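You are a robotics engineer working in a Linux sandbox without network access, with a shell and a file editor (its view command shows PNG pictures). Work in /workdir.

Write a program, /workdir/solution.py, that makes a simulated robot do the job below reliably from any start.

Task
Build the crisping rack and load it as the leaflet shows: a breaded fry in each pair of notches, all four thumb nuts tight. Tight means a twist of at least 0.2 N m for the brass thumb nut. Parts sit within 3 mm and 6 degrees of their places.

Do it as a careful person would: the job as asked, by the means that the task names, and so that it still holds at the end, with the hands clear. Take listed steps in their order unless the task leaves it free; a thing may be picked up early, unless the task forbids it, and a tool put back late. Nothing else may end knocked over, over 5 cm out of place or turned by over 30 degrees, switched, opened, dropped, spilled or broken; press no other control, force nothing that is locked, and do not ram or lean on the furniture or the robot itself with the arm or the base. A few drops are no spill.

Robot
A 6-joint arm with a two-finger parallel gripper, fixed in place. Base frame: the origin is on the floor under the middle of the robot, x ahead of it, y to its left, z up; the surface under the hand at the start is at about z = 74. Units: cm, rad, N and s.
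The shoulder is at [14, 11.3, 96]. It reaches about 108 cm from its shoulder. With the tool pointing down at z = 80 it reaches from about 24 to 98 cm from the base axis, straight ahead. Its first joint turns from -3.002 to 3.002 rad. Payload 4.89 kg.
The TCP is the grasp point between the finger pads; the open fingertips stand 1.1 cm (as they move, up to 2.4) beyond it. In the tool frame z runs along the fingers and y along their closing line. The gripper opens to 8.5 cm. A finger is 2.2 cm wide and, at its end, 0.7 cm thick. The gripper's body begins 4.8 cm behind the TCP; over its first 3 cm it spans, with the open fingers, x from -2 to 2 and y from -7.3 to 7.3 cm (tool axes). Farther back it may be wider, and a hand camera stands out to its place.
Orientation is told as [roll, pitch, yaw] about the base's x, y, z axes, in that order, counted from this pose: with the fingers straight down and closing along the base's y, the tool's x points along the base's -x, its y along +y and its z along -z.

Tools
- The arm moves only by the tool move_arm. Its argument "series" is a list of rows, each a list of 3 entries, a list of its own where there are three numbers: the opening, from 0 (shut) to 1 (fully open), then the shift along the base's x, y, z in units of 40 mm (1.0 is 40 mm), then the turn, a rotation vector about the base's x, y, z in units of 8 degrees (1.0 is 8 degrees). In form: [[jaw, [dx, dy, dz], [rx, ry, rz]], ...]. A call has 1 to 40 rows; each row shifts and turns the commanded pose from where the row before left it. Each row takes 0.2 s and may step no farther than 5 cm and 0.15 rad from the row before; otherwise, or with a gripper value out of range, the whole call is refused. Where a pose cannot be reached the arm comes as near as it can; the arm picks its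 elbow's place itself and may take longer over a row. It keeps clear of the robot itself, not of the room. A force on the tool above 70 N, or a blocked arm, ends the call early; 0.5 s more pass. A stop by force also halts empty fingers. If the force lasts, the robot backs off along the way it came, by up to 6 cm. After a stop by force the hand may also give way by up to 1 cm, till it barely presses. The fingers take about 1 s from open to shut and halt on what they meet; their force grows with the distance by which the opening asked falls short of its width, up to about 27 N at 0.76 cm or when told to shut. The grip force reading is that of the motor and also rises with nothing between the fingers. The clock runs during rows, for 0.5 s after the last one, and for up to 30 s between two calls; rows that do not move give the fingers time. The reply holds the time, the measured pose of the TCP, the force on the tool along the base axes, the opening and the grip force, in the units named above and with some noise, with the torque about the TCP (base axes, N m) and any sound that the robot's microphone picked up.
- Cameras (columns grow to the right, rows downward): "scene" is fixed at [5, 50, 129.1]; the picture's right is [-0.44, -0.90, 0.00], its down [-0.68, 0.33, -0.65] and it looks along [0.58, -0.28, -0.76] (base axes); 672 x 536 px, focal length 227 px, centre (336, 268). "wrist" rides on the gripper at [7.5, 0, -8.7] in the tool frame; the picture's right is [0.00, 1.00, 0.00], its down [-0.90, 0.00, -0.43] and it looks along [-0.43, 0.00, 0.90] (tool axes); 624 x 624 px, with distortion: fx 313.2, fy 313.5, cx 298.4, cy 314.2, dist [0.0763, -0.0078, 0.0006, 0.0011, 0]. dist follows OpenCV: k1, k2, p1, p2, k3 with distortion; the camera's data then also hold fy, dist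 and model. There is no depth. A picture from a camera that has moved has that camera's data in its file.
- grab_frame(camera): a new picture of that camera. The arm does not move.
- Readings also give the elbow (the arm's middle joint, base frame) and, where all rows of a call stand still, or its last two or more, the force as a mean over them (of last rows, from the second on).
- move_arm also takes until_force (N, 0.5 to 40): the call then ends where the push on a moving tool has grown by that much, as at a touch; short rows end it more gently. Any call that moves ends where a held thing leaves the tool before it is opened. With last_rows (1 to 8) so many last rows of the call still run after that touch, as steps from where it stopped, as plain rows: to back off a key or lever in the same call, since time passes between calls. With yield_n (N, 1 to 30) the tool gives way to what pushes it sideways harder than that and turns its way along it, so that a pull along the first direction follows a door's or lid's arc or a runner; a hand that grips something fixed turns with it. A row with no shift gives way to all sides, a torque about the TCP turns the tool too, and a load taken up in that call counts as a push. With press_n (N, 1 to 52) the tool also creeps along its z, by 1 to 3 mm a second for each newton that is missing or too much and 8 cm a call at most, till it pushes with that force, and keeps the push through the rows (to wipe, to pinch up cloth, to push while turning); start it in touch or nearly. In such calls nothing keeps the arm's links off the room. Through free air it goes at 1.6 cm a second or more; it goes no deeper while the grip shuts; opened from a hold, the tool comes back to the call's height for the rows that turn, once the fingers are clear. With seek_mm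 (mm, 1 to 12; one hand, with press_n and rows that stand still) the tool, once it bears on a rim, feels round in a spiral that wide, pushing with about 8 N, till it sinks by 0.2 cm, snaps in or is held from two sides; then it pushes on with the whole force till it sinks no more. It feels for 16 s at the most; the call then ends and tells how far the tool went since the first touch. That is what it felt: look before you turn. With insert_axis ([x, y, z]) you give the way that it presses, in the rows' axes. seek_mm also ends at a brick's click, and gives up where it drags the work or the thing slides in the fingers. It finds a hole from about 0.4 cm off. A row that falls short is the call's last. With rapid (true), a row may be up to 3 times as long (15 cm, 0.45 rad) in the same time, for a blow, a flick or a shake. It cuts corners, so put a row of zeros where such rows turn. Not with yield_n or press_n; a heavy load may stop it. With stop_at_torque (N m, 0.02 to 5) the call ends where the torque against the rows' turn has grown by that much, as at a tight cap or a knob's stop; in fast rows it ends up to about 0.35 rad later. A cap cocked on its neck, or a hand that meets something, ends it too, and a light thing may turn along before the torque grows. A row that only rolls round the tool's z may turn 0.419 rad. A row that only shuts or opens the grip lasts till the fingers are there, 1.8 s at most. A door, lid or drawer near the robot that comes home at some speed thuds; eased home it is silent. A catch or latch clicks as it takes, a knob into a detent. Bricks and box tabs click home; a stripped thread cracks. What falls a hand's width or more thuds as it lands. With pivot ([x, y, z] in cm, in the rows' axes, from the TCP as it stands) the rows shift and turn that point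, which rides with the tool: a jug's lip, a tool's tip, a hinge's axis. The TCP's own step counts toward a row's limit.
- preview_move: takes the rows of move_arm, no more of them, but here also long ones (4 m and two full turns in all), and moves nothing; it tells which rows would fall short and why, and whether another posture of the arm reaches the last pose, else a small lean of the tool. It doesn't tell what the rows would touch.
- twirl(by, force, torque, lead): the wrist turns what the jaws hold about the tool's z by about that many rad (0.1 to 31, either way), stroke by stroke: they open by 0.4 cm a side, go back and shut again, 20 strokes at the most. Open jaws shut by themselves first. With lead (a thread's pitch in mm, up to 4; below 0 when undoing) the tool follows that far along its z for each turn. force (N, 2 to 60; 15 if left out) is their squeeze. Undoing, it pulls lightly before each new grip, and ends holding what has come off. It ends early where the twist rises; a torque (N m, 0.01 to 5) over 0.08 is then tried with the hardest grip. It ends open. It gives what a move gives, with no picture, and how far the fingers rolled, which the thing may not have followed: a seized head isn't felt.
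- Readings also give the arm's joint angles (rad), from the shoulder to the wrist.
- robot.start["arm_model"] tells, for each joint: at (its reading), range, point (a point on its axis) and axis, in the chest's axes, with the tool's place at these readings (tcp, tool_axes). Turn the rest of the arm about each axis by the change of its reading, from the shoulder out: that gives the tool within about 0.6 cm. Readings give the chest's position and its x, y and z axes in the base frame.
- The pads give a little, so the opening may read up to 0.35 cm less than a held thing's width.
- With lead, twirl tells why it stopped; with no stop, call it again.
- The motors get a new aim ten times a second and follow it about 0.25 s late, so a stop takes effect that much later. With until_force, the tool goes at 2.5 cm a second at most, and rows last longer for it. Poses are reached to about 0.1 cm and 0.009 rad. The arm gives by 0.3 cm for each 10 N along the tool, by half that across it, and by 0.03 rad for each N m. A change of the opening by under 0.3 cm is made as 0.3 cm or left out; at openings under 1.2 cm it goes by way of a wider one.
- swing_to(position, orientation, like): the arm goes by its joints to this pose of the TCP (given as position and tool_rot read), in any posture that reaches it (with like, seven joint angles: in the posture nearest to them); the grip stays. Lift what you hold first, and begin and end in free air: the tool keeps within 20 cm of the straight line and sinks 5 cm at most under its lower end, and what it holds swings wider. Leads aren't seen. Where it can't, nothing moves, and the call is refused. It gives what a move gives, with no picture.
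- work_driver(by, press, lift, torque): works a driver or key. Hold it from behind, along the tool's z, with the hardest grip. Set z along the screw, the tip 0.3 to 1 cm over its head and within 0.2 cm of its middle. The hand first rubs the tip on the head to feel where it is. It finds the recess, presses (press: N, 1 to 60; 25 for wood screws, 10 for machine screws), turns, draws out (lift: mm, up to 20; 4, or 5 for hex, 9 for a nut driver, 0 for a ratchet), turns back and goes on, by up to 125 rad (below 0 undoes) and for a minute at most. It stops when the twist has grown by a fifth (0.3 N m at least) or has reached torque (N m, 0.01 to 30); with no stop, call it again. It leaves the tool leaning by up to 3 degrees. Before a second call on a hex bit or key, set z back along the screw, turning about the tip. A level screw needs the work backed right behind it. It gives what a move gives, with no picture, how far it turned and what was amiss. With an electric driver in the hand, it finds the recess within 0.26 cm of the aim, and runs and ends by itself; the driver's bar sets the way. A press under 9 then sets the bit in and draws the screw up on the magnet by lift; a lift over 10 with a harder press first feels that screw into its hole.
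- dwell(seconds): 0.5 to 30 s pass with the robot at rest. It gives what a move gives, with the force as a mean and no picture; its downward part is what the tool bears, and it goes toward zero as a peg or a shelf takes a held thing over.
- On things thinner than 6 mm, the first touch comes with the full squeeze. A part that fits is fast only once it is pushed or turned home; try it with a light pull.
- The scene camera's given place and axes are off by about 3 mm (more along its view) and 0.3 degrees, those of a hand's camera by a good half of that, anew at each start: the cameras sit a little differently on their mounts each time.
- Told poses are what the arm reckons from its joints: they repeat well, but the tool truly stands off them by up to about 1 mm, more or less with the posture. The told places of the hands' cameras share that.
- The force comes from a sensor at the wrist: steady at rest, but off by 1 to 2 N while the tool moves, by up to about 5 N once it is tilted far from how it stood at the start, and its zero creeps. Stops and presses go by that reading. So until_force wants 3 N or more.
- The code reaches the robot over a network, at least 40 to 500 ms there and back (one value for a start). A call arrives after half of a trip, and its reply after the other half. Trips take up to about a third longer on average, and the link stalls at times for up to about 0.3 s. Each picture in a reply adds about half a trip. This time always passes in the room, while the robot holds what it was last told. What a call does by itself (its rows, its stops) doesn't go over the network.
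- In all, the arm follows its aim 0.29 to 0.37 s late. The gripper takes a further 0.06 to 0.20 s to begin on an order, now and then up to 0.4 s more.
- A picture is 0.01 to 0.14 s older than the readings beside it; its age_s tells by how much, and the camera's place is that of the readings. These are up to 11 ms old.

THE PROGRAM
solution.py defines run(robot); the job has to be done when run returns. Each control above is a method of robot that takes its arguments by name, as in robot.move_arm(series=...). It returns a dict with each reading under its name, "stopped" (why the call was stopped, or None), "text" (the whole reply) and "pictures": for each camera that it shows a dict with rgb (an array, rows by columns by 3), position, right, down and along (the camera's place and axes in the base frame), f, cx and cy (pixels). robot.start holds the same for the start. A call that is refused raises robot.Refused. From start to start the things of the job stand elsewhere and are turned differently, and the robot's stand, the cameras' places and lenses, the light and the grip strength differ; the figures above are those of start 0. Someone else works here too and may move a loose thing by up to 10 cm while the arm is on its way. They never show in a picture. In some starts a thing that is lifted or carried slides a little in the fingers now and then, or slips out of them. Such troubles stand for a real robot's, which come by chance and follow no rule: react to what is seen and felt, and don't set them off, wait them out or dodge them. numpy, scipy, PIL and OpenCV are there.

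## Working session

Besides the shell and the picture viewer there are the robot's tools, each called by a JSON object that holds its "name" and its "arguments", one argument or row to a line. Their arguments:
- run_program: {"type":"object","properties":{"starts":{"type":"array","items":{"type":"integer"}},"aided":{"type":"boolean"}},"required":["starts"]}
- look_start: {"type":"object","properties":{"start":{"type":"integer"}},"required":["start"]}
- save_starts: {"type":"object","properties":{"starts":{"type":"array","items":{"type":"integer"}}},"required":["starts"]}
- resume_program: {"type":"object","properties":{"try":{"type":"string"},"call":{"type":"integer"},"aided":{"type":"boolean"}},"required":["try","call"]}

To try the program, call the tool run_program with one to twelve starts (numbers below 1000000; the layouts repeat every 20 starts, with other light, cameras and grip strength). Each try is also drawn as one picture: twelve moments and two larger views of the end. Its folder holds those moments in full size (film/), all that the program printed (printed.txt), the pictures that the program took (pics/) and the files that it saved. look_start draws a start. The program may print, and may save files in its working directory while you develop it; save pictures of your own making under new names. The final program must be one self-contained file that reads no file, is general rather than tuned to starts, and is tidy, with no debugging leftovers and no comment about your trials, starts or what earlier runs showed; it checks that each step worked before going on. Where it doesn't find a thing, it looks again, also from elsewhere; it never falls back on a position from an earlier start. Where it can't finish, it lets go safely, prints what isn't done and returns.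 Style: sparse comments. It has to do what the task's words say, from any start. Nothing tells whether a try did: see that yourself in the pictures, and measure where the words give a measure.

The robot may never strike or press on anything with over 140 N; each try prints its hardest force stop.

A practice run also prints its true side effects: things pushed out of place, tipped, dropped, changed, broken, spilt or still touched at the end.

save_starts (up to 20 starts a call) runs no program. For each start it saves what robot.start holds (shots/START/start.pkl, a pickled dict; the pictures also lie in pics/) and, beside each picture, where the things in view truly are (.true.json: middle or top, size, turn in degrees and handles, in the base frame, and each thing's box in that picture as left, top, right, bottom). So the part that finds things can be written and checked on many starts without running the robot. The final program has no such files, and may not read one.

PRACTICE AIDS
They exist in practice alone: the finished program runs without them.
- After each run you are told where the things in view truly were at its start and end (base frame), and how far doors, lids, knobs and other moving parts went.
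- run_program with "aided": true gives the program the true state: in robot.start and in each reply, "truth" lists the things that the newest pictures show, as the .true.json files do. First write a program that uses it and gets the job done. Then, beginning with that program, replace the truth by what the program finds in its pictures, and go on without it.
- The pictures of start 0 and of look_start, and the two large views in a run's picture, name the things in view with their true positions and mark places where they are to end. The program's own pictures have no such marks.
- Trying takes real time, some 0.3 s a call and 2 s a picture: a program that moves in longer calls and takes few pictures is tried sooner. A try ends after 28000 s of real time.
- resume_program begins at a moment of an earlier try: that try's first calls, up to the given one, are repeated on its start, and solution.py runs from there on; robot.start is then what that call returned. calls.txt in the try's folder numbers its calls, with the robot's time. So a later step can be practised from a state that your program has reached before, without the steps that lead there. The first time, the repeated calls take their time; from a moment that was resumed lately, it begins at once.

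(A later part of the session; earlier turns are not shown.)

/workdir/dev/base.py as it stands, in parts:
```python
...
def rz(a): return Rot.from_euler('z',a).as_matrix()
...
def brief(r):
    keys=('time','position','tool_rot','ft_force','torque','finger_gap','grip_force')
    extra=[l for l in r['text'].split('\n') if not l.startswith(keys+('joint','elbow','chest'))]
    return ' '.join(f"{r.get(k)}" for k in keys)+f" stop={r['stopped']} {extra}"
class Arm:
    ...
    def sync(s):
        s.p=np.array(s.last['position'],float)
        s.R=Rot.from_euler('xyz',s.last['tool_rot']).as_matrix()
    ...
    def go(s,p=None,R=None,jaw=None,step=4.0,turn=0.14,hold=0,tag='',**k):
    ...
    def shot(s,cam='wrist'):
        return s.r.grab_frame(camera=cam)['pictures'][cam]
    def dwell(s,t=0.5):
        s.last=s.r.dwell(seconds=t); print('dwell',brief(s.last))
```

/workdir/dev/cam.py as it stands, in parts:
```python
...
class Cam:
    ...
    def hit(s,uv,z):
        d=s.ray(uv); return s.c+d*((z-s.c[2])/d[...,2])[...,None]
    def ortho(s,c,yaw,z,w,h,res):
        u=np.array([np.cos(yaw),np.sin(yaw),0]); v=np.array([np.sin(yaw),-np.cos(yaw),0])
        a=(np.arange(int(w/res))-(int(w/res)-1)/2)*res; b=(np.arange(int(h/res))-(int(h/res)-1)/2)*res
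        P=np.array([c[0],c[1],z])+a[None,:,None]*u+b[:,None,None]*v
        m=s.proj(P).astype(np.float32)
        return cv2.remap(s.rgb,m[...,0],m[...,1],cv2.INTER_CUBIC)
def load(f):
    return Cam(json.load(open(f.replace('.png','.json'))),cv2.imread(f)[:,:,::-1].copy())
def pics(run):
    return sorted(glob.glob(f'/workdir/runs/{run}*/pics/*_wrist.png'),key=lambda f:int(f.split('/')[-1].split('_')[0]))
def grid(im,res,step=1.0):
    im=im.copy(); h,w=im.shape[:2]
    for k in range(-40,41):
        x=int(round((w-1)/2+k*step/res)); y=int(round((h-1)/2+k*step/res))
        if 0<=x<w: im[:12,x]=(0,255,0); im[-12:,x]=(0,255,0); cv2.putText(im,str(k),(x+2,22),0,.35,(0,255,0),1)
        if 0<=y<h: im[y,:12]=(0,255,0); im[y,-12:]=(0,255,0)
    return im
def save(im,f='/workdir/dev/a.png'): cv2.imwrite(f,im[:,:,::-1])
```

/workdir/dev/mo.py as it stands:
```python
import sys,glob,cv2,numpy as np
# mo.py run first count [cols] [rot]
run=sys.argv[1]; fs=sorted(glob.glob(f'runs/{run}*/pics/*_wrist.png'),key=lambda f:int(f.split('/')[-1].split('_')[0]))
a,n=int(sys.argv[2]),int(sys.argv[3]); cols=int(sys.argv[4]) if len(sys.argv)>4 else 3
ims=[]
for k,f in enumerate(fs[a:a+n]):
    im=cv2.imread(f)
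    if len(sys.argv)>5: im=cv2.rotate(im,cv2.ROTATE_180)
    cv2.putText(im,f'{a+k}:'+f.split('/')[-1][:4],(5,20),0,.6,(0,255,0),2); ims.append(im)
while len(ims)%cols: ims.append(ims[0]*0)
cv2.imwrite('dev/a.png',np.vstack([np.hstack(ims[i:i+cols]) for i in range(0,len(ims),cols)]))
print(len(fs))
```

View /workdir/dev/a.png

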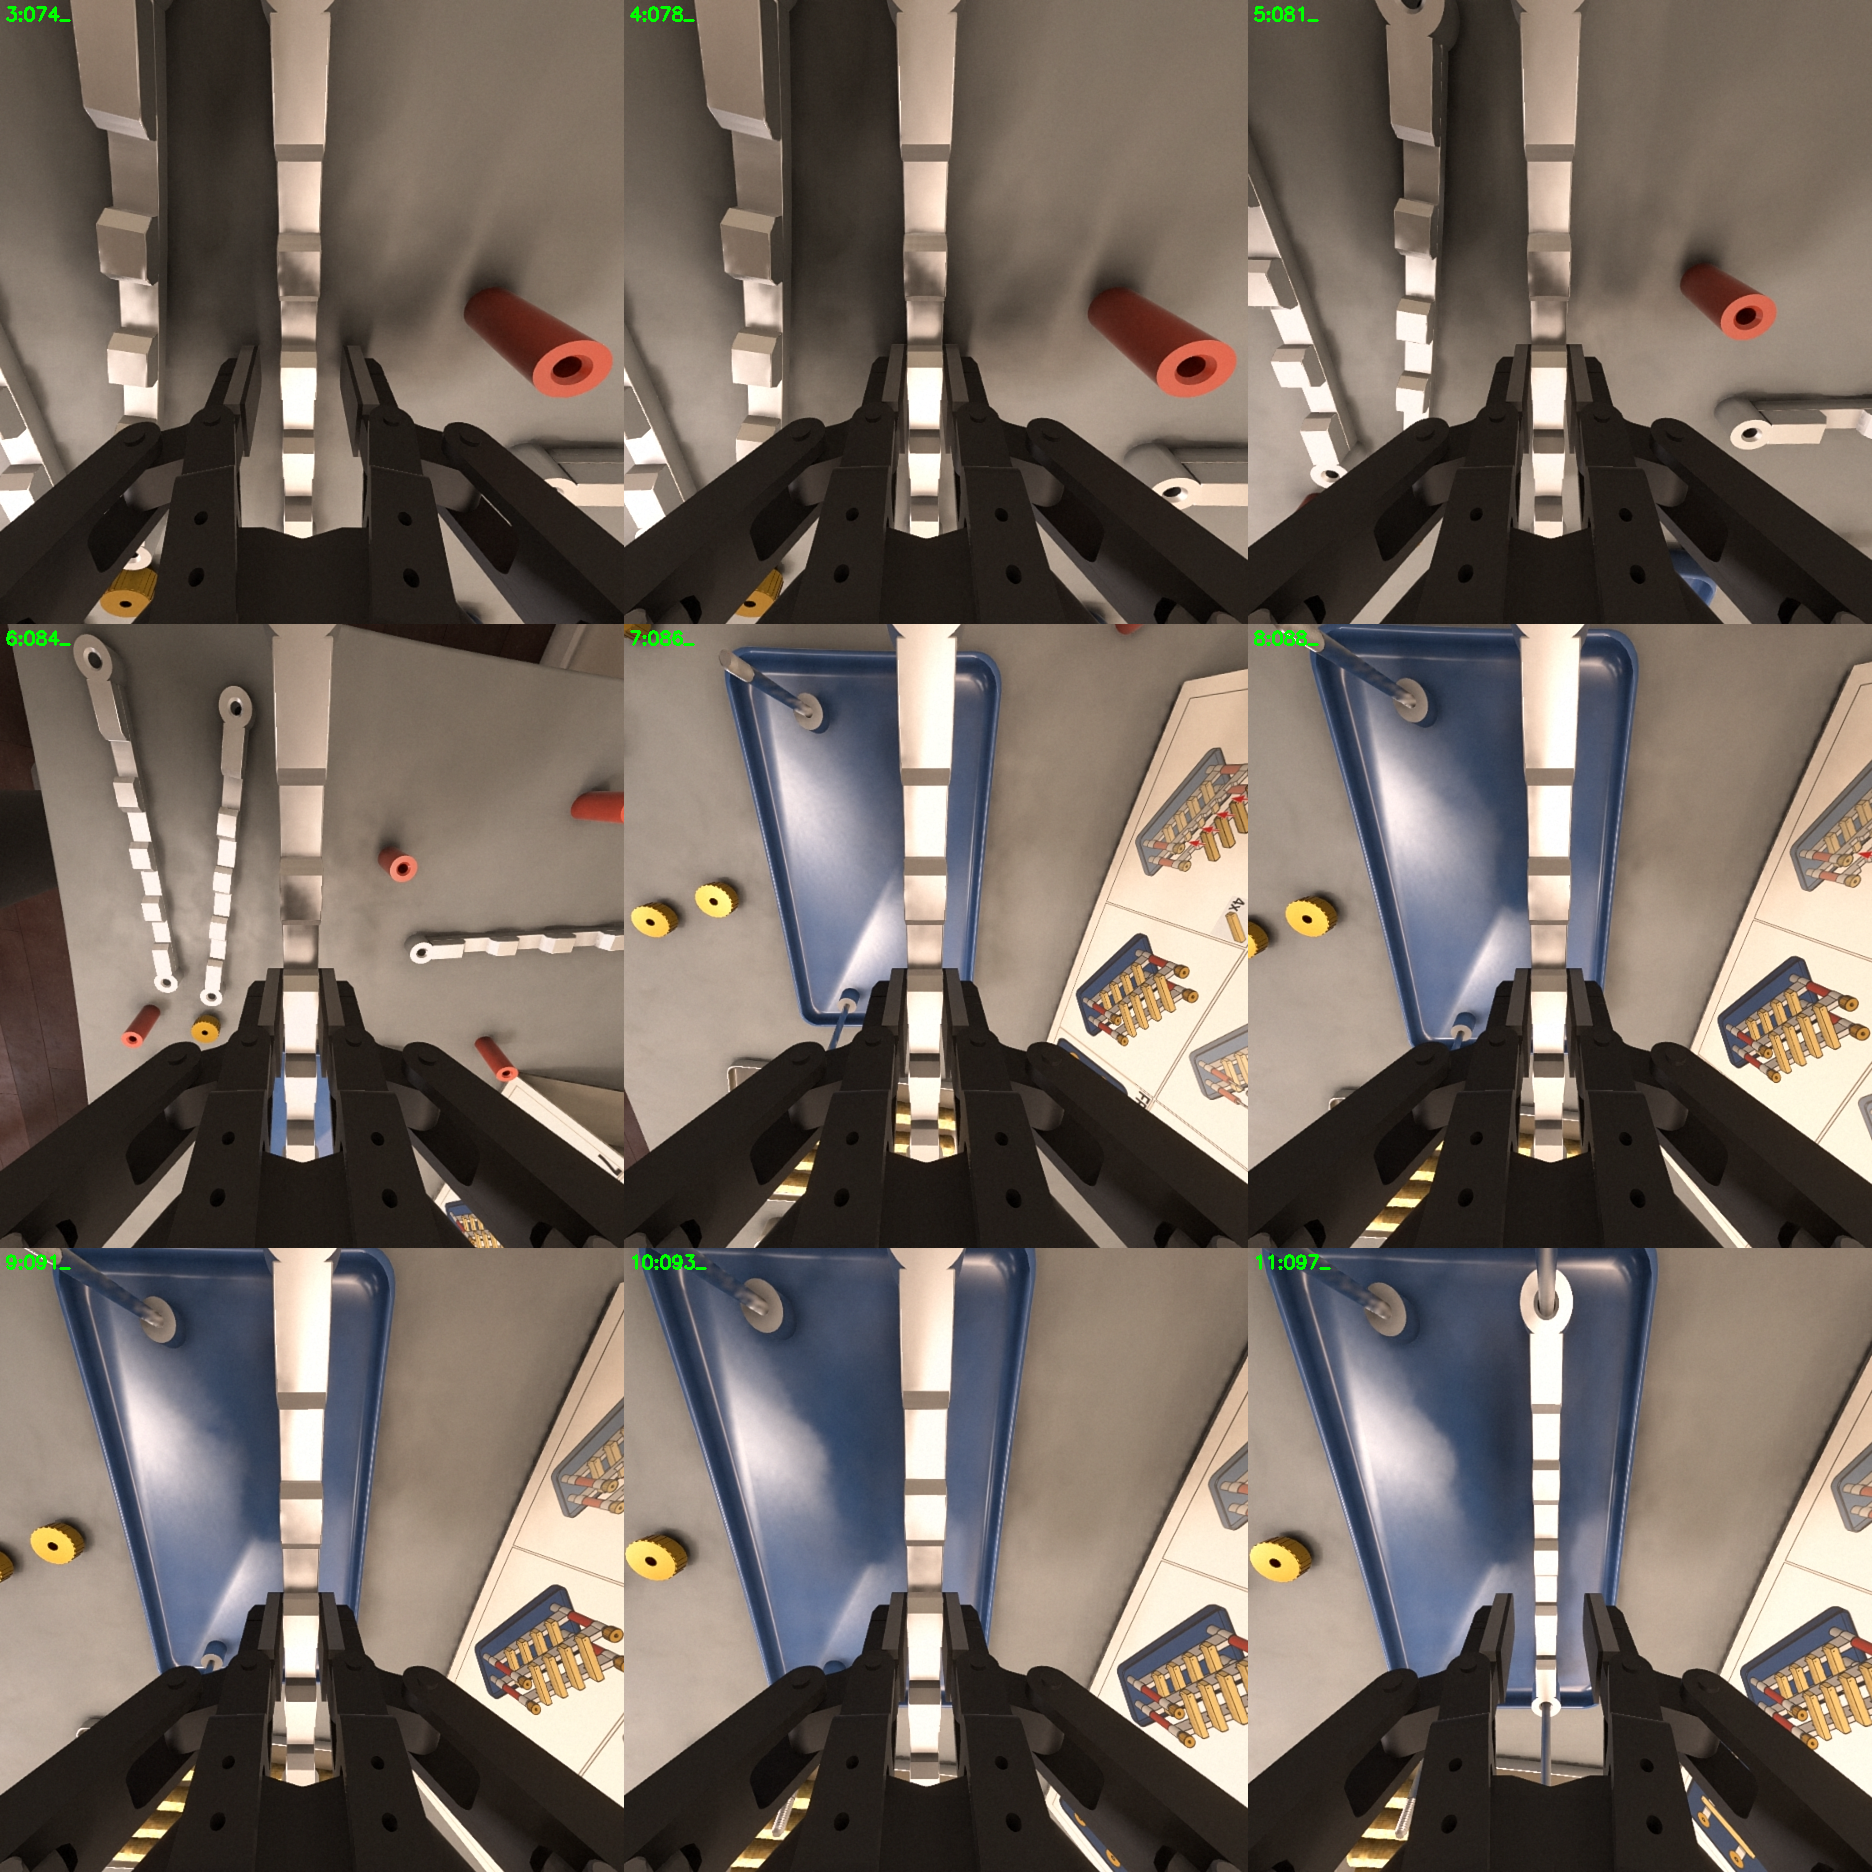

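```bash
cd /workdir/dev; python3 - <<'E'
from cam import *
P=pics('004')
def nuts(i):
    c=load(P[i]); h=cv2.cvtColor(c.rgb,cv2.COLOR_RGB2HSV)
    m=((h[...,0]>12)&(h[...,0]<32)&(h[...,1]>130)&(h[...,2]>70)).astype(np.uint8)
    cs,hi=cv2.findContours(m,cv2.RETR_CCOMP,cv2.CHAIN_APPROX_NONE)
    out=[]
    for k,ct in enumerate(cs):
        if hi[0][k][3]>=0 and 15<cv2.contourArea(ct)<800:
            M=cv2.moments(ct); out.append((M['m10']/M['m00'],M['m01']/M['m00']))
    return c,np.array(out)
for i in (5,6,7,8,10,13,15,16):
    c,o=nuts(i)
    if len(o):
        for z in (75.2,75.5): print(i,z,[p for p in c.hit(o,z)[:,:2].round(2).tolist() if p[0]<50 and p[1]<35])
c=load(P[13]); a=grid(c.ortho((33.3,26.4),0,75.4,10,10,1/60),1/60)
c=load(P[16]); b=grid(c.ortho((44.4,13.4),0,75.4,10,10,1/60),1/60)
c=load(P[18]); d=grid(c.ortho((74.5,-7.1),np.radians(42),76.2,13,10,1/60),1/60)
save(np.hstack([a,b,d]))
E
```

```text
5 75.2 [[46.52, 14.23], [32.99, 25.43], [34.58, 17.34]]
5 75.5 [[46.55, 14.26], [33.1, 25.39], [34.68, 17.36]]
6 75.2 [[46.63, 14.29], [33.08, 25.4]]
6 75.5 [[46.66, 14.34], [33.23, 25.35]]
7 75.2 [[34.27, 24.46], [33.05, 25.46]]
7 75.5 [[34.45, 24.4], [33.24, 25.39]]
8 75.2 [[33.18, 25.38], [46.74, 14.16]]
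8 75.5 [[33.28, 25.4], [46.67, 14.34]]
10 75.2 [[33.34, 25.34]]
10 75.5 [[33.23, 25.45]]
13 75.2 [[33.38, 25.33]]
13 75.5 [[33.26, 25.46]]
15 75.2 [[33.14, 25.54], [34.71, 17.44], [44.53, 8.82]]
15 75.5 [[33.22, 25.35], [34.77, 17.34], [44.48, 8.82]]
16 75.2 [[33.14, 25.7], [46.76, 14.38], [34.72, 17.53], [44.6, 8.85]]
16 75.5 [[33.26, 25.38], [46.63, 14.28], [34.82, 17.37], [44.51, 8.85]]
```

View /workdir/dev/a.png

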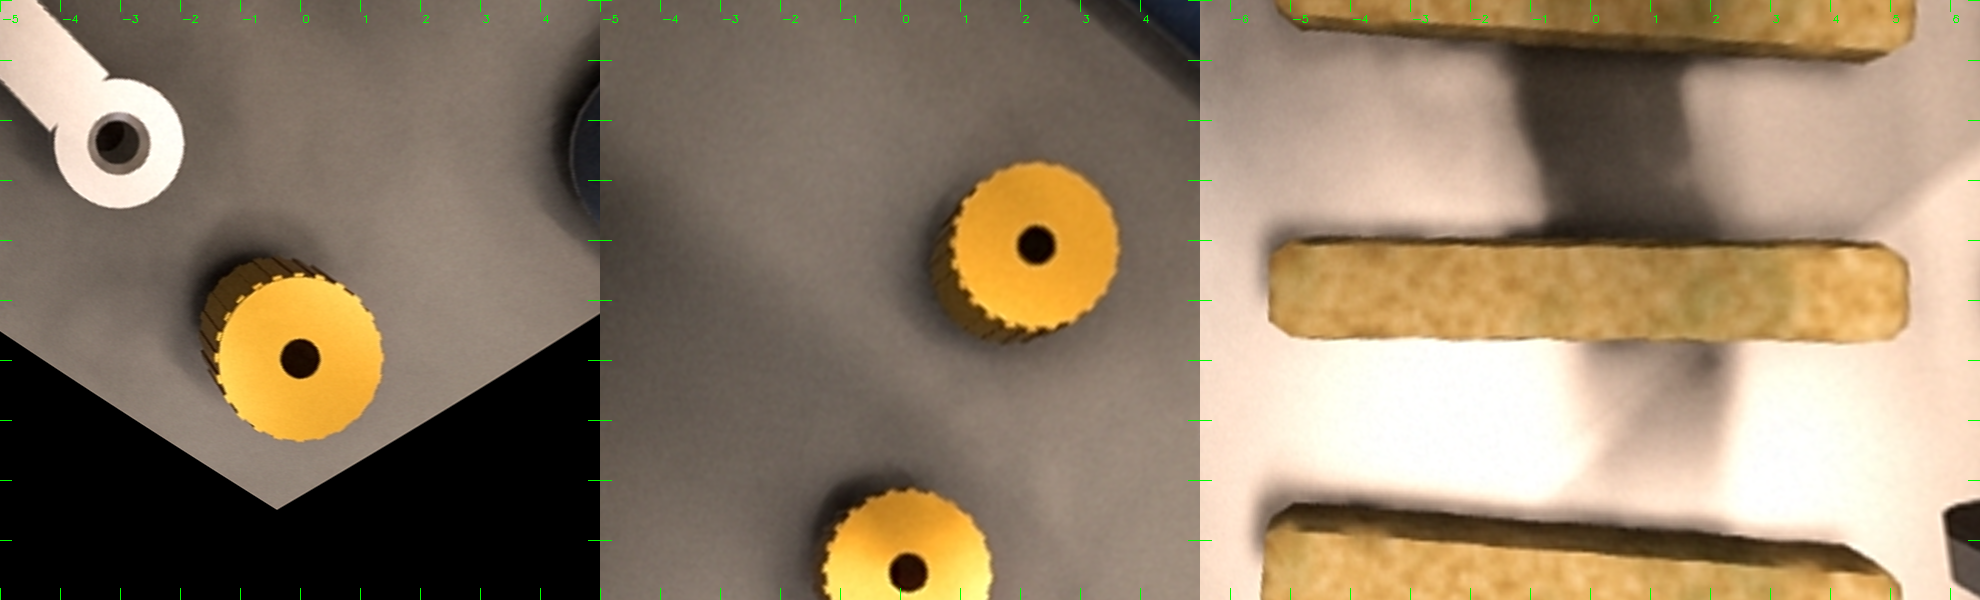

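```bash
cd /workdir; cat dev/base.py > solution.py; cat >> solution.py <<'E'
def run(robot):
    a=Arm(robot)
    T=robot.start['truth']
    yaw=np.radians(-40); u=np.array([np.cos(yaw),np.sin(yaw),0]); v=np.array([-u[1],u[0],0])
    C=np.array([54.5,25.3,0]); Z=np.array([0,0,1.])
    def show(name):
        print('  TRUTH',[(t['centre'],t['yaw'],t['tilt']) for t in a.last['truth'] if t['name']==name])
    def xy(p): return np.array([p[0],p[1],0.])
    def rail(p,ang,side,z):
        a.go(xy(p)+Z*92,rz(np.radians(ang)),jaw=0.35)
        a.go(xy(p)+Z*76.65,step=3); a.go(jaw=0,hold=2)
        a.go(xy(p)+Z*91,step=3)
        t=C+v*3.6*side
        a.go(t+Z*91,rz(yaw),step=3); a.go(t+Z*88.5)
        a.go(t+Z*86.5,step=0.3,until_force=12,tag='in')
        a.go(t+Z*(z+2),step=0.5,until_force=12,tag='down'); a.dwell()
        a.go(jaw=0.35,hold=2); a.go(t+Z*95); show('notched rail')
    def fry(t,k,z,jaws):
        p=t['centre']
        a.go(xy(p)+Z*92,rz(np.radians(t['yaw']+90)),jaw=0.4)
        a.go(xy(p)+Z*77.05,step=3)
        for j in jaws: a.go(jaw=j/8.5,hold=2,tag=f'grip {j}')
        a.go(xy(p)+Z*91,step=3); a.shot()
        q=C+u*4.35*(k-1.5)
        a.go(q+Z*91,rz(yaw+np.pi/2),step=3); a.go(q+Z*(z+4.5))
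        a.go(q+Z*(z+2),step=0.3,until_force=4,tag='down'); a.shot()
        a.go(jaw=0.35,hold=2); a.go(q+Z*95); show('breaded fry')
    def spacer(p,su,sv):
        a.go(xy(p)+Z*92,rz(np.radians(50)),jaw=0.4)
        a.go(xy(p)+Z*77.8,step=3); a.go(jaw=0,hold=2)
        a.go(xy(p)+Z*92,step=3)
        q=C+u*11.5*su+v*3.6*sv
        a.go(q+Z*92,step=3); a.go(q+Z*89.6); a.shot()
        a.go(q+Z*81,step=0.4,until_force=10,tag='down'); a.shot()
        a.go(jaw=0.35,hold=2); a.go(q+Z*95); show('rack spacer')
    def nut(p,su,sv,mode):
        a.go(xy(p)+Z*92,rz(np.radians(50)),jaw=0.5)
        a.go(xy(p)+Z*76.6,step=3); a.go(jaw=0,hold=2)
        a.go(xy(p)+Z*92,step=3)
        q=C+u*11.5*su+v*3.6*sv
        a.go(q+Z*92,step=3); a.go(q+Z*88.6); a.shot()
        a.go(q+Z*87,step=0.1,until_force=4,tag='down'); a.shot()
        if mode:
            a.go(hold=3,press_n=6,seek_mm=3,tag='seek'); a.shot()
        for k in range(6):
            a.last=robot.twirl(by=20,force=15,torque=0.3,lead=1.0); print('twirl',brief(a.last)); a.sync()
            if k==0: a.shot()
            if 'twist' in a.last['text'] or a.last['stopped']: break
        a.jaw=a.last['finger_gap']/8.5
        a.shot()
        a.go(jaw=0.5,hold=2); a.go(a.p+Z*6); a.go(R=rz(np.radians(50))); a.shot()
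    F=[t for t in T if t['name']=='breaded fry']
    rail((26.5,41.9),-35,1,76.2); rail((22.3,37.1),-46,-1,76.2)
    fry(F[0],0,77,[2.2,1.9,1.6]); fry(F[1],1,77,[1.7]); fry(F[2],2,77,[1.4]); fry(F[3],3,77,[0])
    a.go(C+Z*100,rz(yaw+np.pi/2),jaw=1); a.shot()
    spacer((28.9,49.4),1,1); spacer((33.9,62.7),1,-1); spacer((52.3,48.1),-1,1); spacer((28.8,21.3),-1,-1)
    a.go(C+Z*100,rz(yaw+np.pi/2),jaw=1); a.shot()
    rail((17.3,33.2),-36,1,82); rail((43.4,57.4),59,-1,82)
    a.go(C+Z*100,rz(yaw+np.pi/2),jaw=1); a.shot()
    nut((33.25,25.4),1,1,0); nut((34.78,17.37),1,-1,1)
E
```

```text
(no output)
```

{"name": "run_program", "arguments": {
  "starts": [0],
  "aided": true
}}

```text
start 0: the program ran to its end; ended at 466 s after 176 calls; force stops 0; side effects: none; picture: runs/007_start0/film.png
truly, at the start (base frame, cm): drip pan middle [54.5, 25.3, 79.6], turned -40.0 degrees; notched rail middle [17.3, 33.2, 74.9], turned -36.0 degrees; rack spacer middle [28.9, 49.4, 76.0], turned 177.0 degrees; notched rail middle [22.3, 37.1, 74.9], turned -46.0 degrees; rack spacer middle [33.9, 62.7, 76.0], turned 103.0 degrees; notched rail middle [26.5, 41.9, 74.9], turned -35.0 degrees; rack spacer middle [52.3, 48.1, 76.0], turned -71.0 degrees; notched rail middle [43.4, 57.4, 74.9], turned -121.0 degrees; rack spacer middle [28.8, 21.3, 76.0], turned 179.0 degrees; breaded fry middle [67.8, 0.8, 75.3], turned -47.0 degrees; breaded fry middle [71.2, -3.2, 75.3], turned -51.0 degrees; breaded fry middle [74.5, -7.1, 75.3], turned -48.0 degrees; breaded fry middle [77.9, -11.1, 75.3], turned -52.0 degrees; breaded fry middle [78.0, 9.5, 75.3], turned -50.0 degrees; breaded fry middle [81.3, 5.5, 75.3], turned -46.0 degrees; breaded fry middle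 [84.7, 1.6, 75.3], turned -51.0 degrees
truly, at the end (base frame, cm): drip pan middle [54.4, 25.2, 79.6], turned -40.0 degrees; notched rail middle [17.4, 33.4, 74.9], turned -36.0 degrees; rack spacer middle [65.6, 20.5, 80.0], turned 162.0 degrees; notched rail middle [52.1, 22.6, 77.1], turned -40.0 degrees; rack spacer middle [60.8, 15.1, 80.0], turned 103.0 degrees; notched rail middle [56.8, 28.0, 77.1], turned -40.0 degrees; rack spacer middle [48.0, 35.5, 80.0], turned -61.0 degrees; notched rail middle [52.2, 22.6, 82.9], turned 139.0 degrees; rack spacer middle [43.4, 29.9, 80.0], turned 178.0 degrees; breaded fry middle [49.4, 29.5, 77.9], turned -40.0 degrees; breaded fry middle [52.8, 26.6, 77.9], turned -40.0 degrees; breaded fry middle [56.1, 23.8, 77.9], turned -40.0 degrees; breaded fry middle [59.5, 21.1, 77.9], turned -41.0 degrees; breaded fry middle [78.0, 9.5, 75.3], turned -50.0 degrees; breaded fry middle [81.3, 5.5, 75.3], turned -46.0 degrees; breaded fry middle [84.7, 1.6, 75.3], turned -51.0 degrees
 [34.76, 17.36, 76.61] [0.0, 0.002, 0.871] [1.4, 0.0, 1.1] [-0.02, 0.15, 0.03] 2.69 27.2 stop=None ['mean force: [0.93, -0.29, 1.18]']
 [34.78 17.37 92.  ] -> 287.2 [34.77, 17.37, 92.02] [0.0, 0.004, 0.871] [0.9, -0.7, 0.5] [0.09, 0.1, 0.01] 2.69 26.4 stop=None []
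 [61.   15.15 92.  ] -> 289.8 [60.99, 15.15, 92.01] [0.0, 0.002, 0.871] [0.3, -0.1, 0.5] [0.0, 0.02, 0.02] 2.69 26.9 stop=None []
 [61.   15.15 88.6 ] -> 290.7 [60.97, 15.15, 88.55] [0.0, 0.002, 0.871] [0.6, -0.4, 0.9] [0.03, 0.06, 0.03] 2.69 27.1 stop=None []
down [61.   15.15 87.  ] -> 295.1 [60.97, 15.13, 87.0] [0.0, 0.004, 0.871] [0.9, 0.2, 0.4] [-0.02, 0.2, 0.02] 2.69 27.0 stop=stopped in row 16: the force on the tool changed by as much as was asked; the commanded pose now lies on the row's line, as far along as the tool got ["stopped in row 16: the force on the tool changed by as much as was asked; the commanded pose now lies on the row's line, as far along as the tool got"]
seek [60.97 15.13 87.  ] -> 299.8 [61.08, 15.25, 86.91] [-0.002, 0.002, 0.862] [3.9, 2.6, -0.3] [0.0, -0.02, 0.01] 2.64 26.7 stop=stopped in row 4: it sank and bears again, or is held from two sides; the commanded pose is now the measured one ['mean force: [0.18, -0.14, 6.69]', 'the tool went since the first touch: [0.14, 0.11, -0.06]', 'stopped in row 4: it sank and bears again, or is held from two sides; the commanded pose is now the measured one']
twirl 366.0 [60.86, 15.04, 86.71] [0.003, -0.003, -2.629] [0.8, -0.5, 1.3] [0.07, 0.1, 0.01] 4.0 0.0 stop=None ['mean force: [0.6, -0.3, 1.09]', 'fingers rolled: 19.199', 'strokes: 7']
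twirl 427.6 [60.89, 15.06, 86.57] [-0.012, 0.0, -2.635] [1.0, 0.2, 0.9] [-0.03, 0.13, 0.02] 3.92 0.1 stop=None ['mean force: [0.83, -0.11, 1.05]', 'fingers rolled: 15.708', 'strokes: 6']
twirl 461.5 [60.77, 15.04, 86.63] [0.007, 0.005, 0.12] [1.3, 0.1, 1.1] [-0.01, 0.17, 0.01] 3.92 0.0 stop=the twist at the wrist rose to the torque asked for ['mean force: [1.25, 0.11, 1.0]', 'fingers rolled: 3.176', 'strokes: 4', 'stopped: the twist at the wrist rose to the torque asked for']
 [60.77 15.04 86.63] -> 463.1 [60.77, 15.04, 86.63] [0.007, 0.005, 0.12] [1.3, 0.3, 1.0] [-0.05, 0.17, 0.01] 4.32 0.0 stop=None ['mean force: [1.22, 0.06, 1.06]']
 [60.77 15.04 92.63] -> 464.2 [60.71, 15.02, 92.63] [0.007, 0.003, 0.12] [0.1, -0.1, 0.9] [0.02, 0.01, 0.0] 4.32 0.0 stop=None []
 [60.77 15.04 92.63] -> 466.1 [60.76, 15.0, 92.61] [0.002, 0.002, 0.871] [0.7, 0.2, 1.1] [-0.02, 0.09, 0.01] 4.32 0.2 stop=None []
```

```bash
cd /workdir; grep -n -E "^(in|down|grip|twirl|seek|dwell|  TRUTH)|\.65\]|77.8\]" runs/007_start0/printed.txt | sed -E 's/stop=stopped in row ([0-9]+): the force on the tool changed.*/stop row \1/' | cut -c1-250; tail -1 runs/007_start0/printed.txt | cut -c1-50;  python3 dev/mo.py 007 1 9 3
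```

```text
2: [26.5  41.9  76.65] -> 6.6 [26.5, 41.88, 76.62] [-0.002, -0.002, -0.613] [0.8, -0.4, 0.4] [0.06, 0.11, 0.02] 3.01 0.0 stop=None []
3: [26.5  41.9  76.65] -> 8.4 [26.5, 41.86, 76.59] [0.0, -0.002, -0.613] [1.1, 0.1, 0.8] [0.02, 0.11, -0.01] 1.41 27.0 stop=None ['mean force: [1.07, -0.08, 0.73]']
7:in [56.81 28.06 86.5 ] -> 16.5 [56.87, 28.06, 86.4] [0.0, -0.002, -0.698] [0.1, -0.3, -0.2] [-0.01, 0.02, -0.02] 1.41 26.6 stop=None []
8:down [56.81 28.06 78.2 ] -> 20.8 [56.87, 28.04, 79.06] [0.0, 0.0, -0.698] [-0.2, -0.4, 1.2] [0.02, 0.07, -0.07] 1.41 27.2 stop row 17
9:dwell 21.9 [56.87, 28.04, 79.06] [0.0, 0.0, -0.698] [0.7, -0.3, 0.6] [0.06, 0.13, -0.04] 1.41 26.4 stop=None ['mean force: [0.46, -0.24, 0.8]']
12:  TRUTH [([17.3, 33.2, 74.9], -36.0, 0), ([22.3, 37.1, 74.9], -46.0, 0), ([56.9, 28.0, 77.1], -40.0, 0), ([43.4, 57.4, 74.9], -121.0, 0)]
14: [22.3  37.1  76.65] -> 29.5 [22.37, 37.05, 76.62] [-0.004, 0.002, -0.804] [0.6, 0.0, 0.6] [-0.02, 0.08, 0.02] 2.96 0.0 stop=None []
15: [22.3  37.1  76.65] -> 31.4 [22.36, 37.04, 76.63] [-0.002, 0.002, -0.804] [0.4, 0.2, 0.9] [-0.05, 0.04, 0.02] 1.41 26.4 stop=None ['mean force: [0.58, 0.07, 0.75]']
19:in [52.19 22.54 86.5 ] -> 39.4 [52.29, 22.5, 86.44] [0.002, -0.004, -0.704] [0.6, 0.5, -0.4] [-0.07, 0.07, 0.02] 1.41 26.8 stop=None []
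20:down [52.19 22.54 78.2 ] -> 43.8 [52.2, 22.51, 78.85] [0.0, 0.0, -0.7] [1.0, -0.5, 2.1] [-0.03, 0.08, 0.02] 1.41 27.2 stop row 17
21:dwell 44.9 [52.19, 22.51, 78.85] [0.0, 0.0, -0.7] [3.5, -2.4, 1.2] [0.11, 0.11, -0.02] 1.41 27.1 stop=None ['mean force: [2.73, -1.79, 1.18]']
24:  TRUTH [([17.3, 33.2, 74.9], -36.0, 0), ([52.1, 22.6, 77.1], -40.0, 0), ([56.9, 28.0, 77.1], -40.0, 0), ([43.4, 57.4, 74.9], -121.0, 0)]
27:grip 2.2 [67.8   0.8  77.05] -> 54.8 [67.73, 0.84, 77.04] [-0.002, -0.005, 0.75] [0.5, -0.4, 1.2] [0.05, 0.07, 0.02] 2.24 0.0 stop=None ['mean force: [0.46, -0.13, 1.07]']
28:grip 1.9 [67.8   0.8  77.05] -> 56.1 [67.73, 0.84, 77.04] [-0.002, -0.005, 0.75] [0.8, -0.1, 1.1] [0.01, 0.11, 0.02] 1.95 0.1 stop=None ['mean force: [0.49, -0.15, 1.07]']
29:grip 1.6 [67.8   0.8  77.05] -> 57.6 [67.73, 0.84, 77.05] [-0.002, -0.005, 0.75] [0.5, -0.2, 1.3] [0.01, 0.07, 0.02] 1.76 4.3 stop=None ['mean force: [0.45, -0.17, 1.15]']
33:down [49.5  29.49 79.  ] -> 66.4 [49.5, 29.49, 79.62] [0.003, 0.002, 0.871] [0.8, -0.3, 0.3] [0.03, 0.11, 0.0] 1.76 4.2 stop row 9
36:  TRUTH [([49.5, 29.5, 77.9], -40.0, 0), ([71.2, -3.2, 75.3], -51.0, 0), ([74.5, -7.1, 75.3], -48.0, 0), ([77.9, -11.1, 75.3], -52.0, 0), ([78.0, 9.5, 75.3], -50.0, 0), ([81.3, 5.5, 75.3], -46.0, 0), ([84.7, 1.6, 75.3], -51.0, 0)]
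39:grip 1.7 [71.2  -3.2  77.05] -> 76.2 [71.21, -3.24, 77.1] [-0.003, -0.005, 0.681] [0.1, -0.7, 1.9] [0.08, 0.0, 0.02] 1.76 1.5 stop=None ['mean force: [0.19, -0.89, 1.87]']
43:down [52.83 26.7  79.  ] -> 85.3 [52.82, 26.68, 79.53] [0.0, 0.0, 0.878] [0.2, -1.0, -0.2] [0.14, 0.02, 0.01] 1.76 1.1 stop row 9
46:  TRUTH [([49.5, 29.5, 77.9], -40.0, 0), ([52.8, 26.7, 77.9], -40.0, 0), ([74.5, -7.1, 75.3], -48.0, 0), ([77.9, -11.1, 75.3], -52.0, 0), ([78.0, 9.5, 75.3], -50.0, 0), ([81.3, 5.5, 75.3], -46.0, 0), ([84.7, 1.6, 75.3], -51.0, 0)]
49:grip 1.4 [74.5  -7.1  77.05] -> 95.6 [74.48, -7.13, 77.09] [-0.004, -0.005, 0.731] [0.2, 0.1, 1.0] [-0.01, 0.01, 0.02] 1.73 8.4 stop=None ['mean force: [0.25, -0.12, 1.28]']
53:down [56.17 23.9  79.  ] -> 104.7 [56.15, 23.85, 79.66] [-0.005, 0.0, 0.875] [0.4, -0.7, 0.5] [0.09, 0.04, 0.0] 1.73 8.2 stop row 9
56:  TRUTH [([49.5, 29.5, 77.9], -40.0, 0), ([52.8, 26.7, 77.9], -40.0, 0), ([56.2, 23.9, 77.9], -40.0, 0), ([77.9, -11.1, 75.3], -52.0, 0), ([78.0, 9.5, 75.3], -50.0, 0), ([81.3, 5.5, 75.3], -46.0, 0), ([84.7, 1.6, 75.3], -51.0, 0)]
59:grip 0 [ 77.9  -11.1   77.05] -> 114.6 [77.93, -11.14, 77.1] [0.002, -0.004, 0.663] [0.7, -0.3, 1.4] [0.05, 0.07, 0.03] 1.52 26.6 stop=None ['mean force: [0.44, -0.62, 1.29]']
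63:down [59.5  21.11 79.  ] -> 123.7 [59.5, 21.16, 79.72] [0.007, 0.0, 0.866] [0.6, -0.3, 1.4] [0.05, 0.09, 0.02] 1.52 27.1 stop row 9
66:  TRUTH [([49.5, 29.5, 77.9], -40.0, 0), ([52.8, 26.7, 77.9], -40.0, 0), ([56.2, 23.9, 77.9], -40.0, 0), ([59.5, 21.2, 77.9], -40.0, 0), ([78.0, 9.5, 75.3], -50.0, 0), ([81.3, 5.5, 75.3], -46.0, 0), ([84.7, 1.6, 75.3], -51.0, 0)]
69: [28.9 49.4 77.8] -> 133.2 [28.84, 49.4, 77.79] [-0.005, 0.0, 0.875] [0.4, -0.3, 0.9] [0.03, 0.05, 0.02] 3.39 0.1 stop=None []
70: [28.9 49.4 77.8] -> 135.2 [28.84, 49.39, 77.79] [-0.005, 0.0, 0.875] [0.7, -0.1, 1.4] [0.0, 0.06, 0.02] 1.89 26.6 stop=None ['mean force: [0.45, -0.27, 1.19]']
74:down [65.62 20.67 81.  ] -> 147.1 [65.58, 20.56, 81.77] [-0.005, -0.002, 0.874] [-0.6, -0.9, 1.8] [0.11, 0.02, 0.03] 1.76 26.7 stop row 22
77:  TRUTH [([65.7, 20.6, 80.0], 162.0, 0), ([33.9, 62.7, 76.0], 103.0, 0), ([52.3, 48.1, 76.0], -71.0, 0), ([28.8, 21.3, 76.0], 179.0, 0)]
79: [33.9 62.7 77.8] -> 157.6 [33.92, 62.74, 77.91] [0.0, -0.003, 0.872] [-0.1, -0.5, 1.3] [0.07, -0.03, 0.01] 3.36 0.0 stop=None []
80: [33.9 62.7 77.8] -> 159.4 [33.91, 62.73, 77.91] [0.002, -0.003, 0.872] [0.0, -0.4, 1.0] [0.05, -0.02, 0.02] 1.89 26.5 stop=None ['mean force: [0.14, -0.39, 1.2]']
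84:down [61.   15.15 81.  ] -> 168.4 [61.08, 15.16, 89.0] [0.0, 0.004, 0.873] [-1.5, -2.2, 3.3] [0.04, 0.22, 0.0] 1.76 26.4 stop row 5
87:  TRUTH [([65.7, 20.6, 80.0], 162.0, 0), ([60.9, 15.2, 80.0], 104.0, 0), ([52.3, 48.1, 76.0], -71.0, 0), ([28.8, 21.3, 76.0], 179.0, 0)]
89: [52.3 48.1 77.8] -> 175.9 [52.3, 48.15, 77.74] [0.002, -0.003, 0.873] [0.4, -0.7, 1.5] [0.09, 0.04, 0.03] 3.36 0.0 stop=None []
90: [52.3 48.1 77.8] -> 177.7 [52.29, 48.15, 77.76] [0.002, -0.005, 0.873] [0.4, -0.8, 1.6] [0.1, 0.04, 0.02] 1.76 27.1 stop=None ['mean force: [0.48, -0.76, 1.38]']
94:down [48.   35.45 81.  ] -> 187.4 [48.02, 35.5, 81.74] [0.002, -0.005, 0.873] [0.2, -0.4, 1.7] [0.06, 0.05, 0.03] 1.76 26.8 stop row 22
97:  TRUTH [([65.7, 20.6, 80.0], 162.0, 0), ([60.9, 15.2, 80.0], 104.0, 0), ([48.0, 35.5, 80.0], -61.0, 0), ([28.8, 21.3, 76.0], 179.0, 0)]
99: [28.8 21.3 77.8] -> 194.8 [28.81, 21.32, 77.81] [0.0, -0.002, 0.873] [0.6, -0.5, 1.1] [0.07, 0.08, 0.02] 3.39 0.1 stop=None []
100: [28.8 21.3 77.8] -> 196.6 [28.81, 21.32, 77.83] [0.0, -0.003, 0.873] [0.6, -0.9, 1.3] [0.14, 0.06, 0.02] 1.89 26.4 stop=None ['mean force: [0.42, -0.47, 1.31]']
104:down [43.38 29.93 81.  ] -> 206.5 [43.39, 29.97, 81.79] [0.0, -0.002, 0.873] [0.6, -0.6, 1.9] [0.11, 0.06, 0.02] 1.89 26.5 stop row 22
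107:  TRUTH [([65.7, 20.6, 80.0], 162.0, 0), ([60.9, 15.2, 80.0], 104.0, 0), ([48.0, 35.5, 80.0], -61.0, 0), ([43.4, 29.9, 80.0], 179.0, 0)]
110: [17.3  33.2  76.65] -> 216.5 [17.36, 33.18, 76.61] [-0.007, 0.004, -0.626] [0.0, -0.2, 1.1] [0.03, 0.0, 0.02] 3.04 0.1 stop=None []
111: [17.3  33.2  76.65] -> 218.4 [17.35, 33.17, 76.63] [-0.005, 0.003, -0.626] [-0.2, 0.2, 0.9] [-0.06, -0.05, 0.03] 1.41 26.8 stop=None ['mean force: [-0.02, -0.14, 1.31]']
115:in [56.81 28.06 86.5 ] -> 226.6 [56.81, 27.97, 86.43] [0.003, 0.0, -0.703] [0.8, -0.4, 1.2] [0.07, 0.11, 0.02] 0.0 19.8 stop=None []
116:down [56.81 28.06 84.  ] -> 228.3 [56.77, 28.1, 84.06] [0.003, 0.0, -0.703] [0.3, -0.4, 0.8] [0.06, 0.03, 0.02] 0.0 19.8 stop=None []
117:dwell 229.4 [56.77, 28.09, 84.07] [0.003, 0.0, -0.703] [0.3, -0.2, 0.6] [0.03, 0.03, 0.02] 0.0 20.2 stop=None ['mean force: [0.33, -0.43, 0.75]']
120:  TRUTH [([17.4, 33.4, 74.9], -36.0, 0), ([52.1, 22.6, 77.1], -40.0, 0), ([56.9, 28.0, 77.1], -40.0, 0), ([43.4, 57.4, 74.9], -121.0, 0)]
122: [43.4  57.4  76.65] -> 238.0 [43.45, 57.39, 76.59] [-0.003, 0.002, 1.034] [1.0, -0.3, 1.3] [0.05, 0.12, 0.02] 3.01 0.2 stop=None []
123: [43.4  57.4  76.65] -> 239.9 [43.45, 57.38, 76.61] [-0.003, 0.0, 1.034] [0.8, -0.3, 1.3] [0.15, 0.05, 0.02] 1.41 26.7 stop=None ['mean force: [0.68, -0.15, 1.58]']
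127:in [52.19 22.54 86.5 ] -> 248.1 [52.21, 22.55, 86.41] [0.0, 0.0, -0.696] [0.2, -0.6, -0.3] [0.03, 0.07, -0.02] 1.41 26.4 stop=None []
128:down [52.19 22.54 84.  ] -> 250.0 [52.25, 22.55, 84.59] [0.002, 0.006, -0.7] [-0.2, 0.4, 1.2] [-0.02, -0.03, 0.04] 1.41 26.9 stop row 5
129:dwell 251.1 [52.24, 22.59, 84.58] [0.0, 0.004, -0.698] [-1.4, -2.8, 2.6] [0.2, 0.25, -0.21] 1.41 26.6 stop=None ['mean force: [-0.62, -1.89, 1.9]']
132:  TRUTH [([17.4, 33.4, 74.9], -36.0, 0), ([52.1, 22.6, 77.1], -40.0, 0), ([56.9, 28.0, 77.1], -40.0, 0), ([52.2, 22.6, 82.9], 140.0, 0)]
140:down [65.62 20.67 87.  ] -> 272.1 [65.68, 20.75, 87.71] [-0.007, -0.009, 0.879] [1.0, -0.2, 1.6] [0.01, 0.14, 0.03] 0.0 20.1 stop row 12
141:twirl 274.6 [65.68, 20.75, 87.71] [-0.007, -0.009, 0.879] [0.6, -0.2, 1.2] [0.02, 0.08, 0.03] 0.0 20.6 stop=the jaws are shut, and hold nothing ['mean force: [0.71, -0.01, 1.28]', 'fingers rolled: 0.0', 'strokes: 0', 'stopped: the jaws are shut, 
151:down [61.   15.15 87.  ] -> 295.1 [60.97, 15.13, 87.0] [0.0, 0.004, 0.871] [0.9, 0.2, 0.4] [-0.02, 0.2, 0.02] 2.69 27.0 stop row 16
152:seek [60.97 15.13 87.  ] -> 299.8 [61.08, 15.25, 86.91] [-0.002, 0.002, 0.862] [3.9, 2.6, -0.3] [0.0, -0.02, 0.01] 2.64 26.7 stop=stopped in row 4: it sank and bears again, or is held from two sides; the commanded pose is now the measured one ['m
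153:twirl 366.0 [60.86, 15.04, 86.71] [0.003, -0.003, -2.629] [0.8, -0.5, 1.3] [0.07, 0.1, 0.01] 4.0 0.0 stop=None ['mean force: [0.6, -0.3, 1.09]', 'fingers rolled: 19.199', 'strokes: 7']
154:twirl 427.6 [60.89, 15.06, 86.57] [-0.012, 0.0, -2.635] [1.0, 0.2, 0.9] [-0.03, 0.13, 0.02] 3.92 0.1 stop=None ['mean force: [0.83, -0.11, 1.05]', 'fingers rolled: 15.708', 'strokes: 6']
155:twirl 461.5 [60.77, 15.04, 86.63] [0.007, 0.005, 0.12] [1.3, 0.1, 1.1] [-0.01, 0.17, 0.01] 3.92 0.0 stop=the twist at the wrist rose to the torque asked for ['mean force: [1.25, 0.11, 1.0]', 'fingers rolled: 3.176', 'strokes: 4', 'stopped: the tw
 [60.77 15.04 92.63] -> 466.1 [60.76, 15.0, 92.61]
31
```

View /workdir/runs/007_start0/film.png

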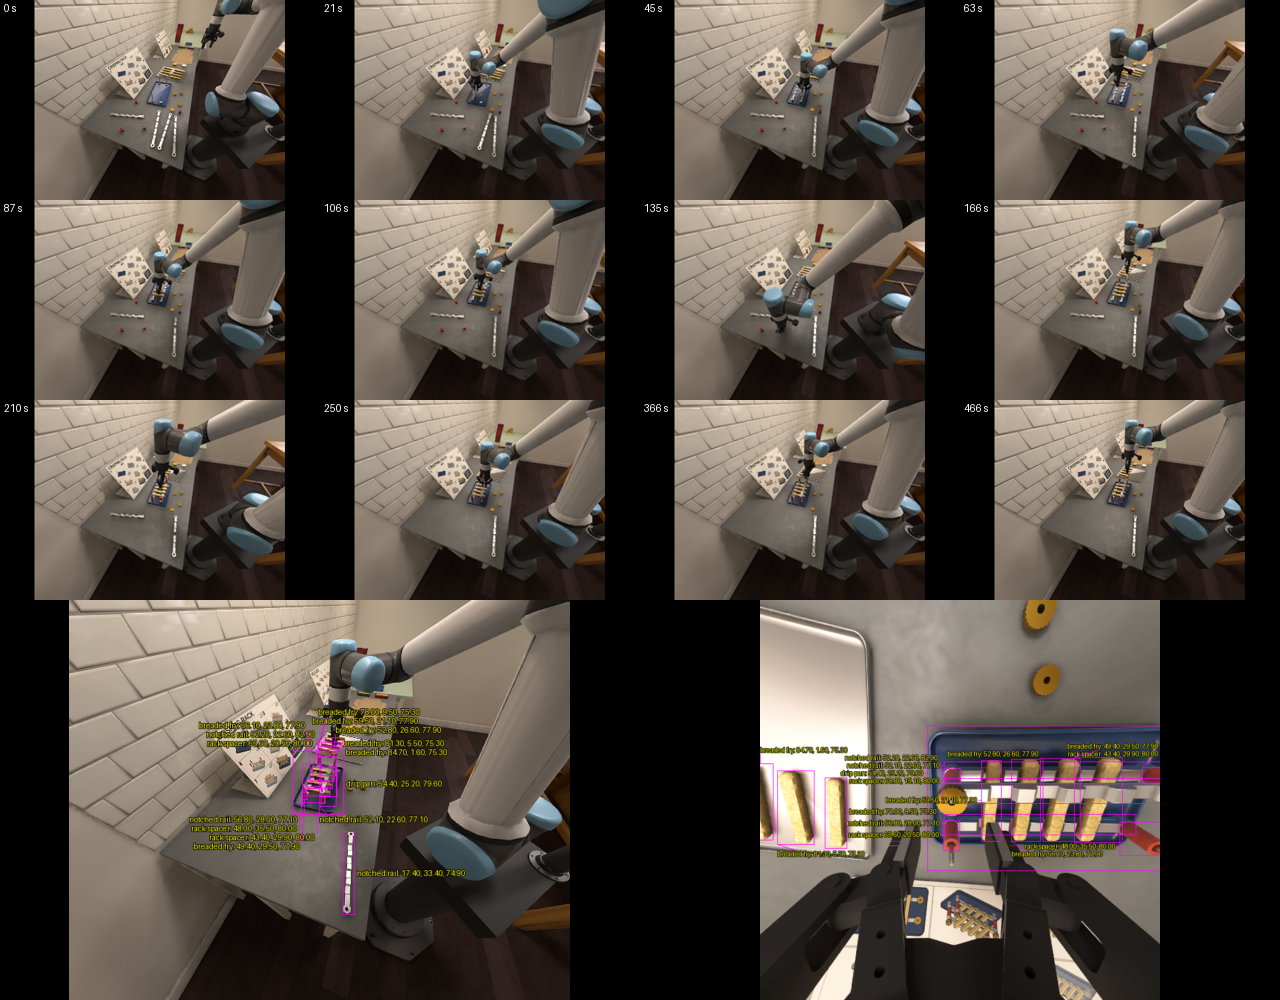

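```bash
cd /workdir; sed -n '111,113p;133,139p' runs/007_start0/printed.txt | cut -c1-330; python3 - <<'E'
import sys; sys.path.insert(0,'dev')
from cam import *
P=pics('007')
ims=[]
for i in (1,2,9,10,11,12,18,19,20,25,26,30):
    im=cv2.imread(P[i]); cv2.putText(im,str(i),(5,20),0,.6,(0,255,0),2); ims.append(cv2.resize(im,(500,500),interpolation=cv2.INTER_AREA))
cv2.imwrite('dev/a.png',np.vstack([np.hstack(ims[i:i+4]) for i in (0,4,8)]))
E
```

```text
 [17.3  33.2  76.65] -> 218.4 [17.35, 33.17, 76.63] [-0.005, 0.003, -0.626] [-0.2, 0.2, 0.9] [-0.06, -0.05, 0.03] 1.41 26.8 stop=None ['mean force: [-0.02, -0.14, 1.31]']
 [17.3 33.2 91. ] -> 219.9 [17.32, 33.17, 88.44] [-0.004, 0.005, -0.626] [0.6, -0.5, 0.5] [0.06, 0.07, 0.0] 0.0 19.4 stop=stopped in row 5: the held thing left the tool; the commanded pose is now the measured one ['stopped in row 5: the held thing left the tool; the commanded pose is now the measured one']
 [56.81 28.06 91.  ] -> 223.5 [56.77, 27.96, 90.98] [-0.004, -0.001, -0.695] [0.3, -0.5, 0.6] [0.04, 0.04, 0.0] 0.0 19.8 stop=None []
 [ 54.5  25.3 100. ] -> 257.3 [54.48, 25.38, 100.05] [0.0, -0.007, 0.881] [0.0, -0.6, 0.4] [0.07, 0.0, 0.0] 8.51 0.1 stop=None []
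 [33.25 25.4  92.  ] -> 259.5 [33.2, 25.45, 92.03] [-0.009, -0.011, 0.88] [1.0, -0.3, 1.9] [0.04, 0.15, 0.01] 4.24 0.1 stop=None []
 [33.25 25.4  76.6 ] -> 261.4 [33.26, 25.48, 76.59] [-0.007, -0.007, 0.88] [0.7, -0.6, 1.3] [0.09, 0.08, 0.03] 4.24 0.1 stop=None []
 [33.25 25.4  76.6 ] -> 263.2 [33.24, 25.49, 76.64] [-0.007, -0.009, 0.88] [0.7, -0.2, 1.1] [0.03, 0.08, 0.02] 2.64 26.8 stop=None ['mean force: [0.58, -0.53, 1.21]']
 [33.25 25.4  92.  ] -> 264.7 [33.24, 25.5, 87.28] [-0.006, -0.01, 0.88] [0.1, -0.5, 0.7] [0.05, 0.01, 0.0] 0.0 19.7 stop=stopped in row 5: the held thing left the tool; the commanded pose is now the measured one ['stopped in row 5: the held thing left the tool; the commanded pose is now the measured one']
 [65.62 20.67 92.  ] -> 267.9 [65.63, 20.67, 91.91] [-0.005, -0.007, 0.879] [0.9, 0.0, 1.2] [-0.02, 0.11, 0.02] 0.0 20.4 stop=None []
 [65.62 20.67 88.6 ] -> 268.8 [65.66, 20.75, 88.6] [-0.007, -0.009, 0.879] [1.0, -0.2, 1.5] [0.01, 0.14, 0.02] 0.0 20.1 stop=None []
```

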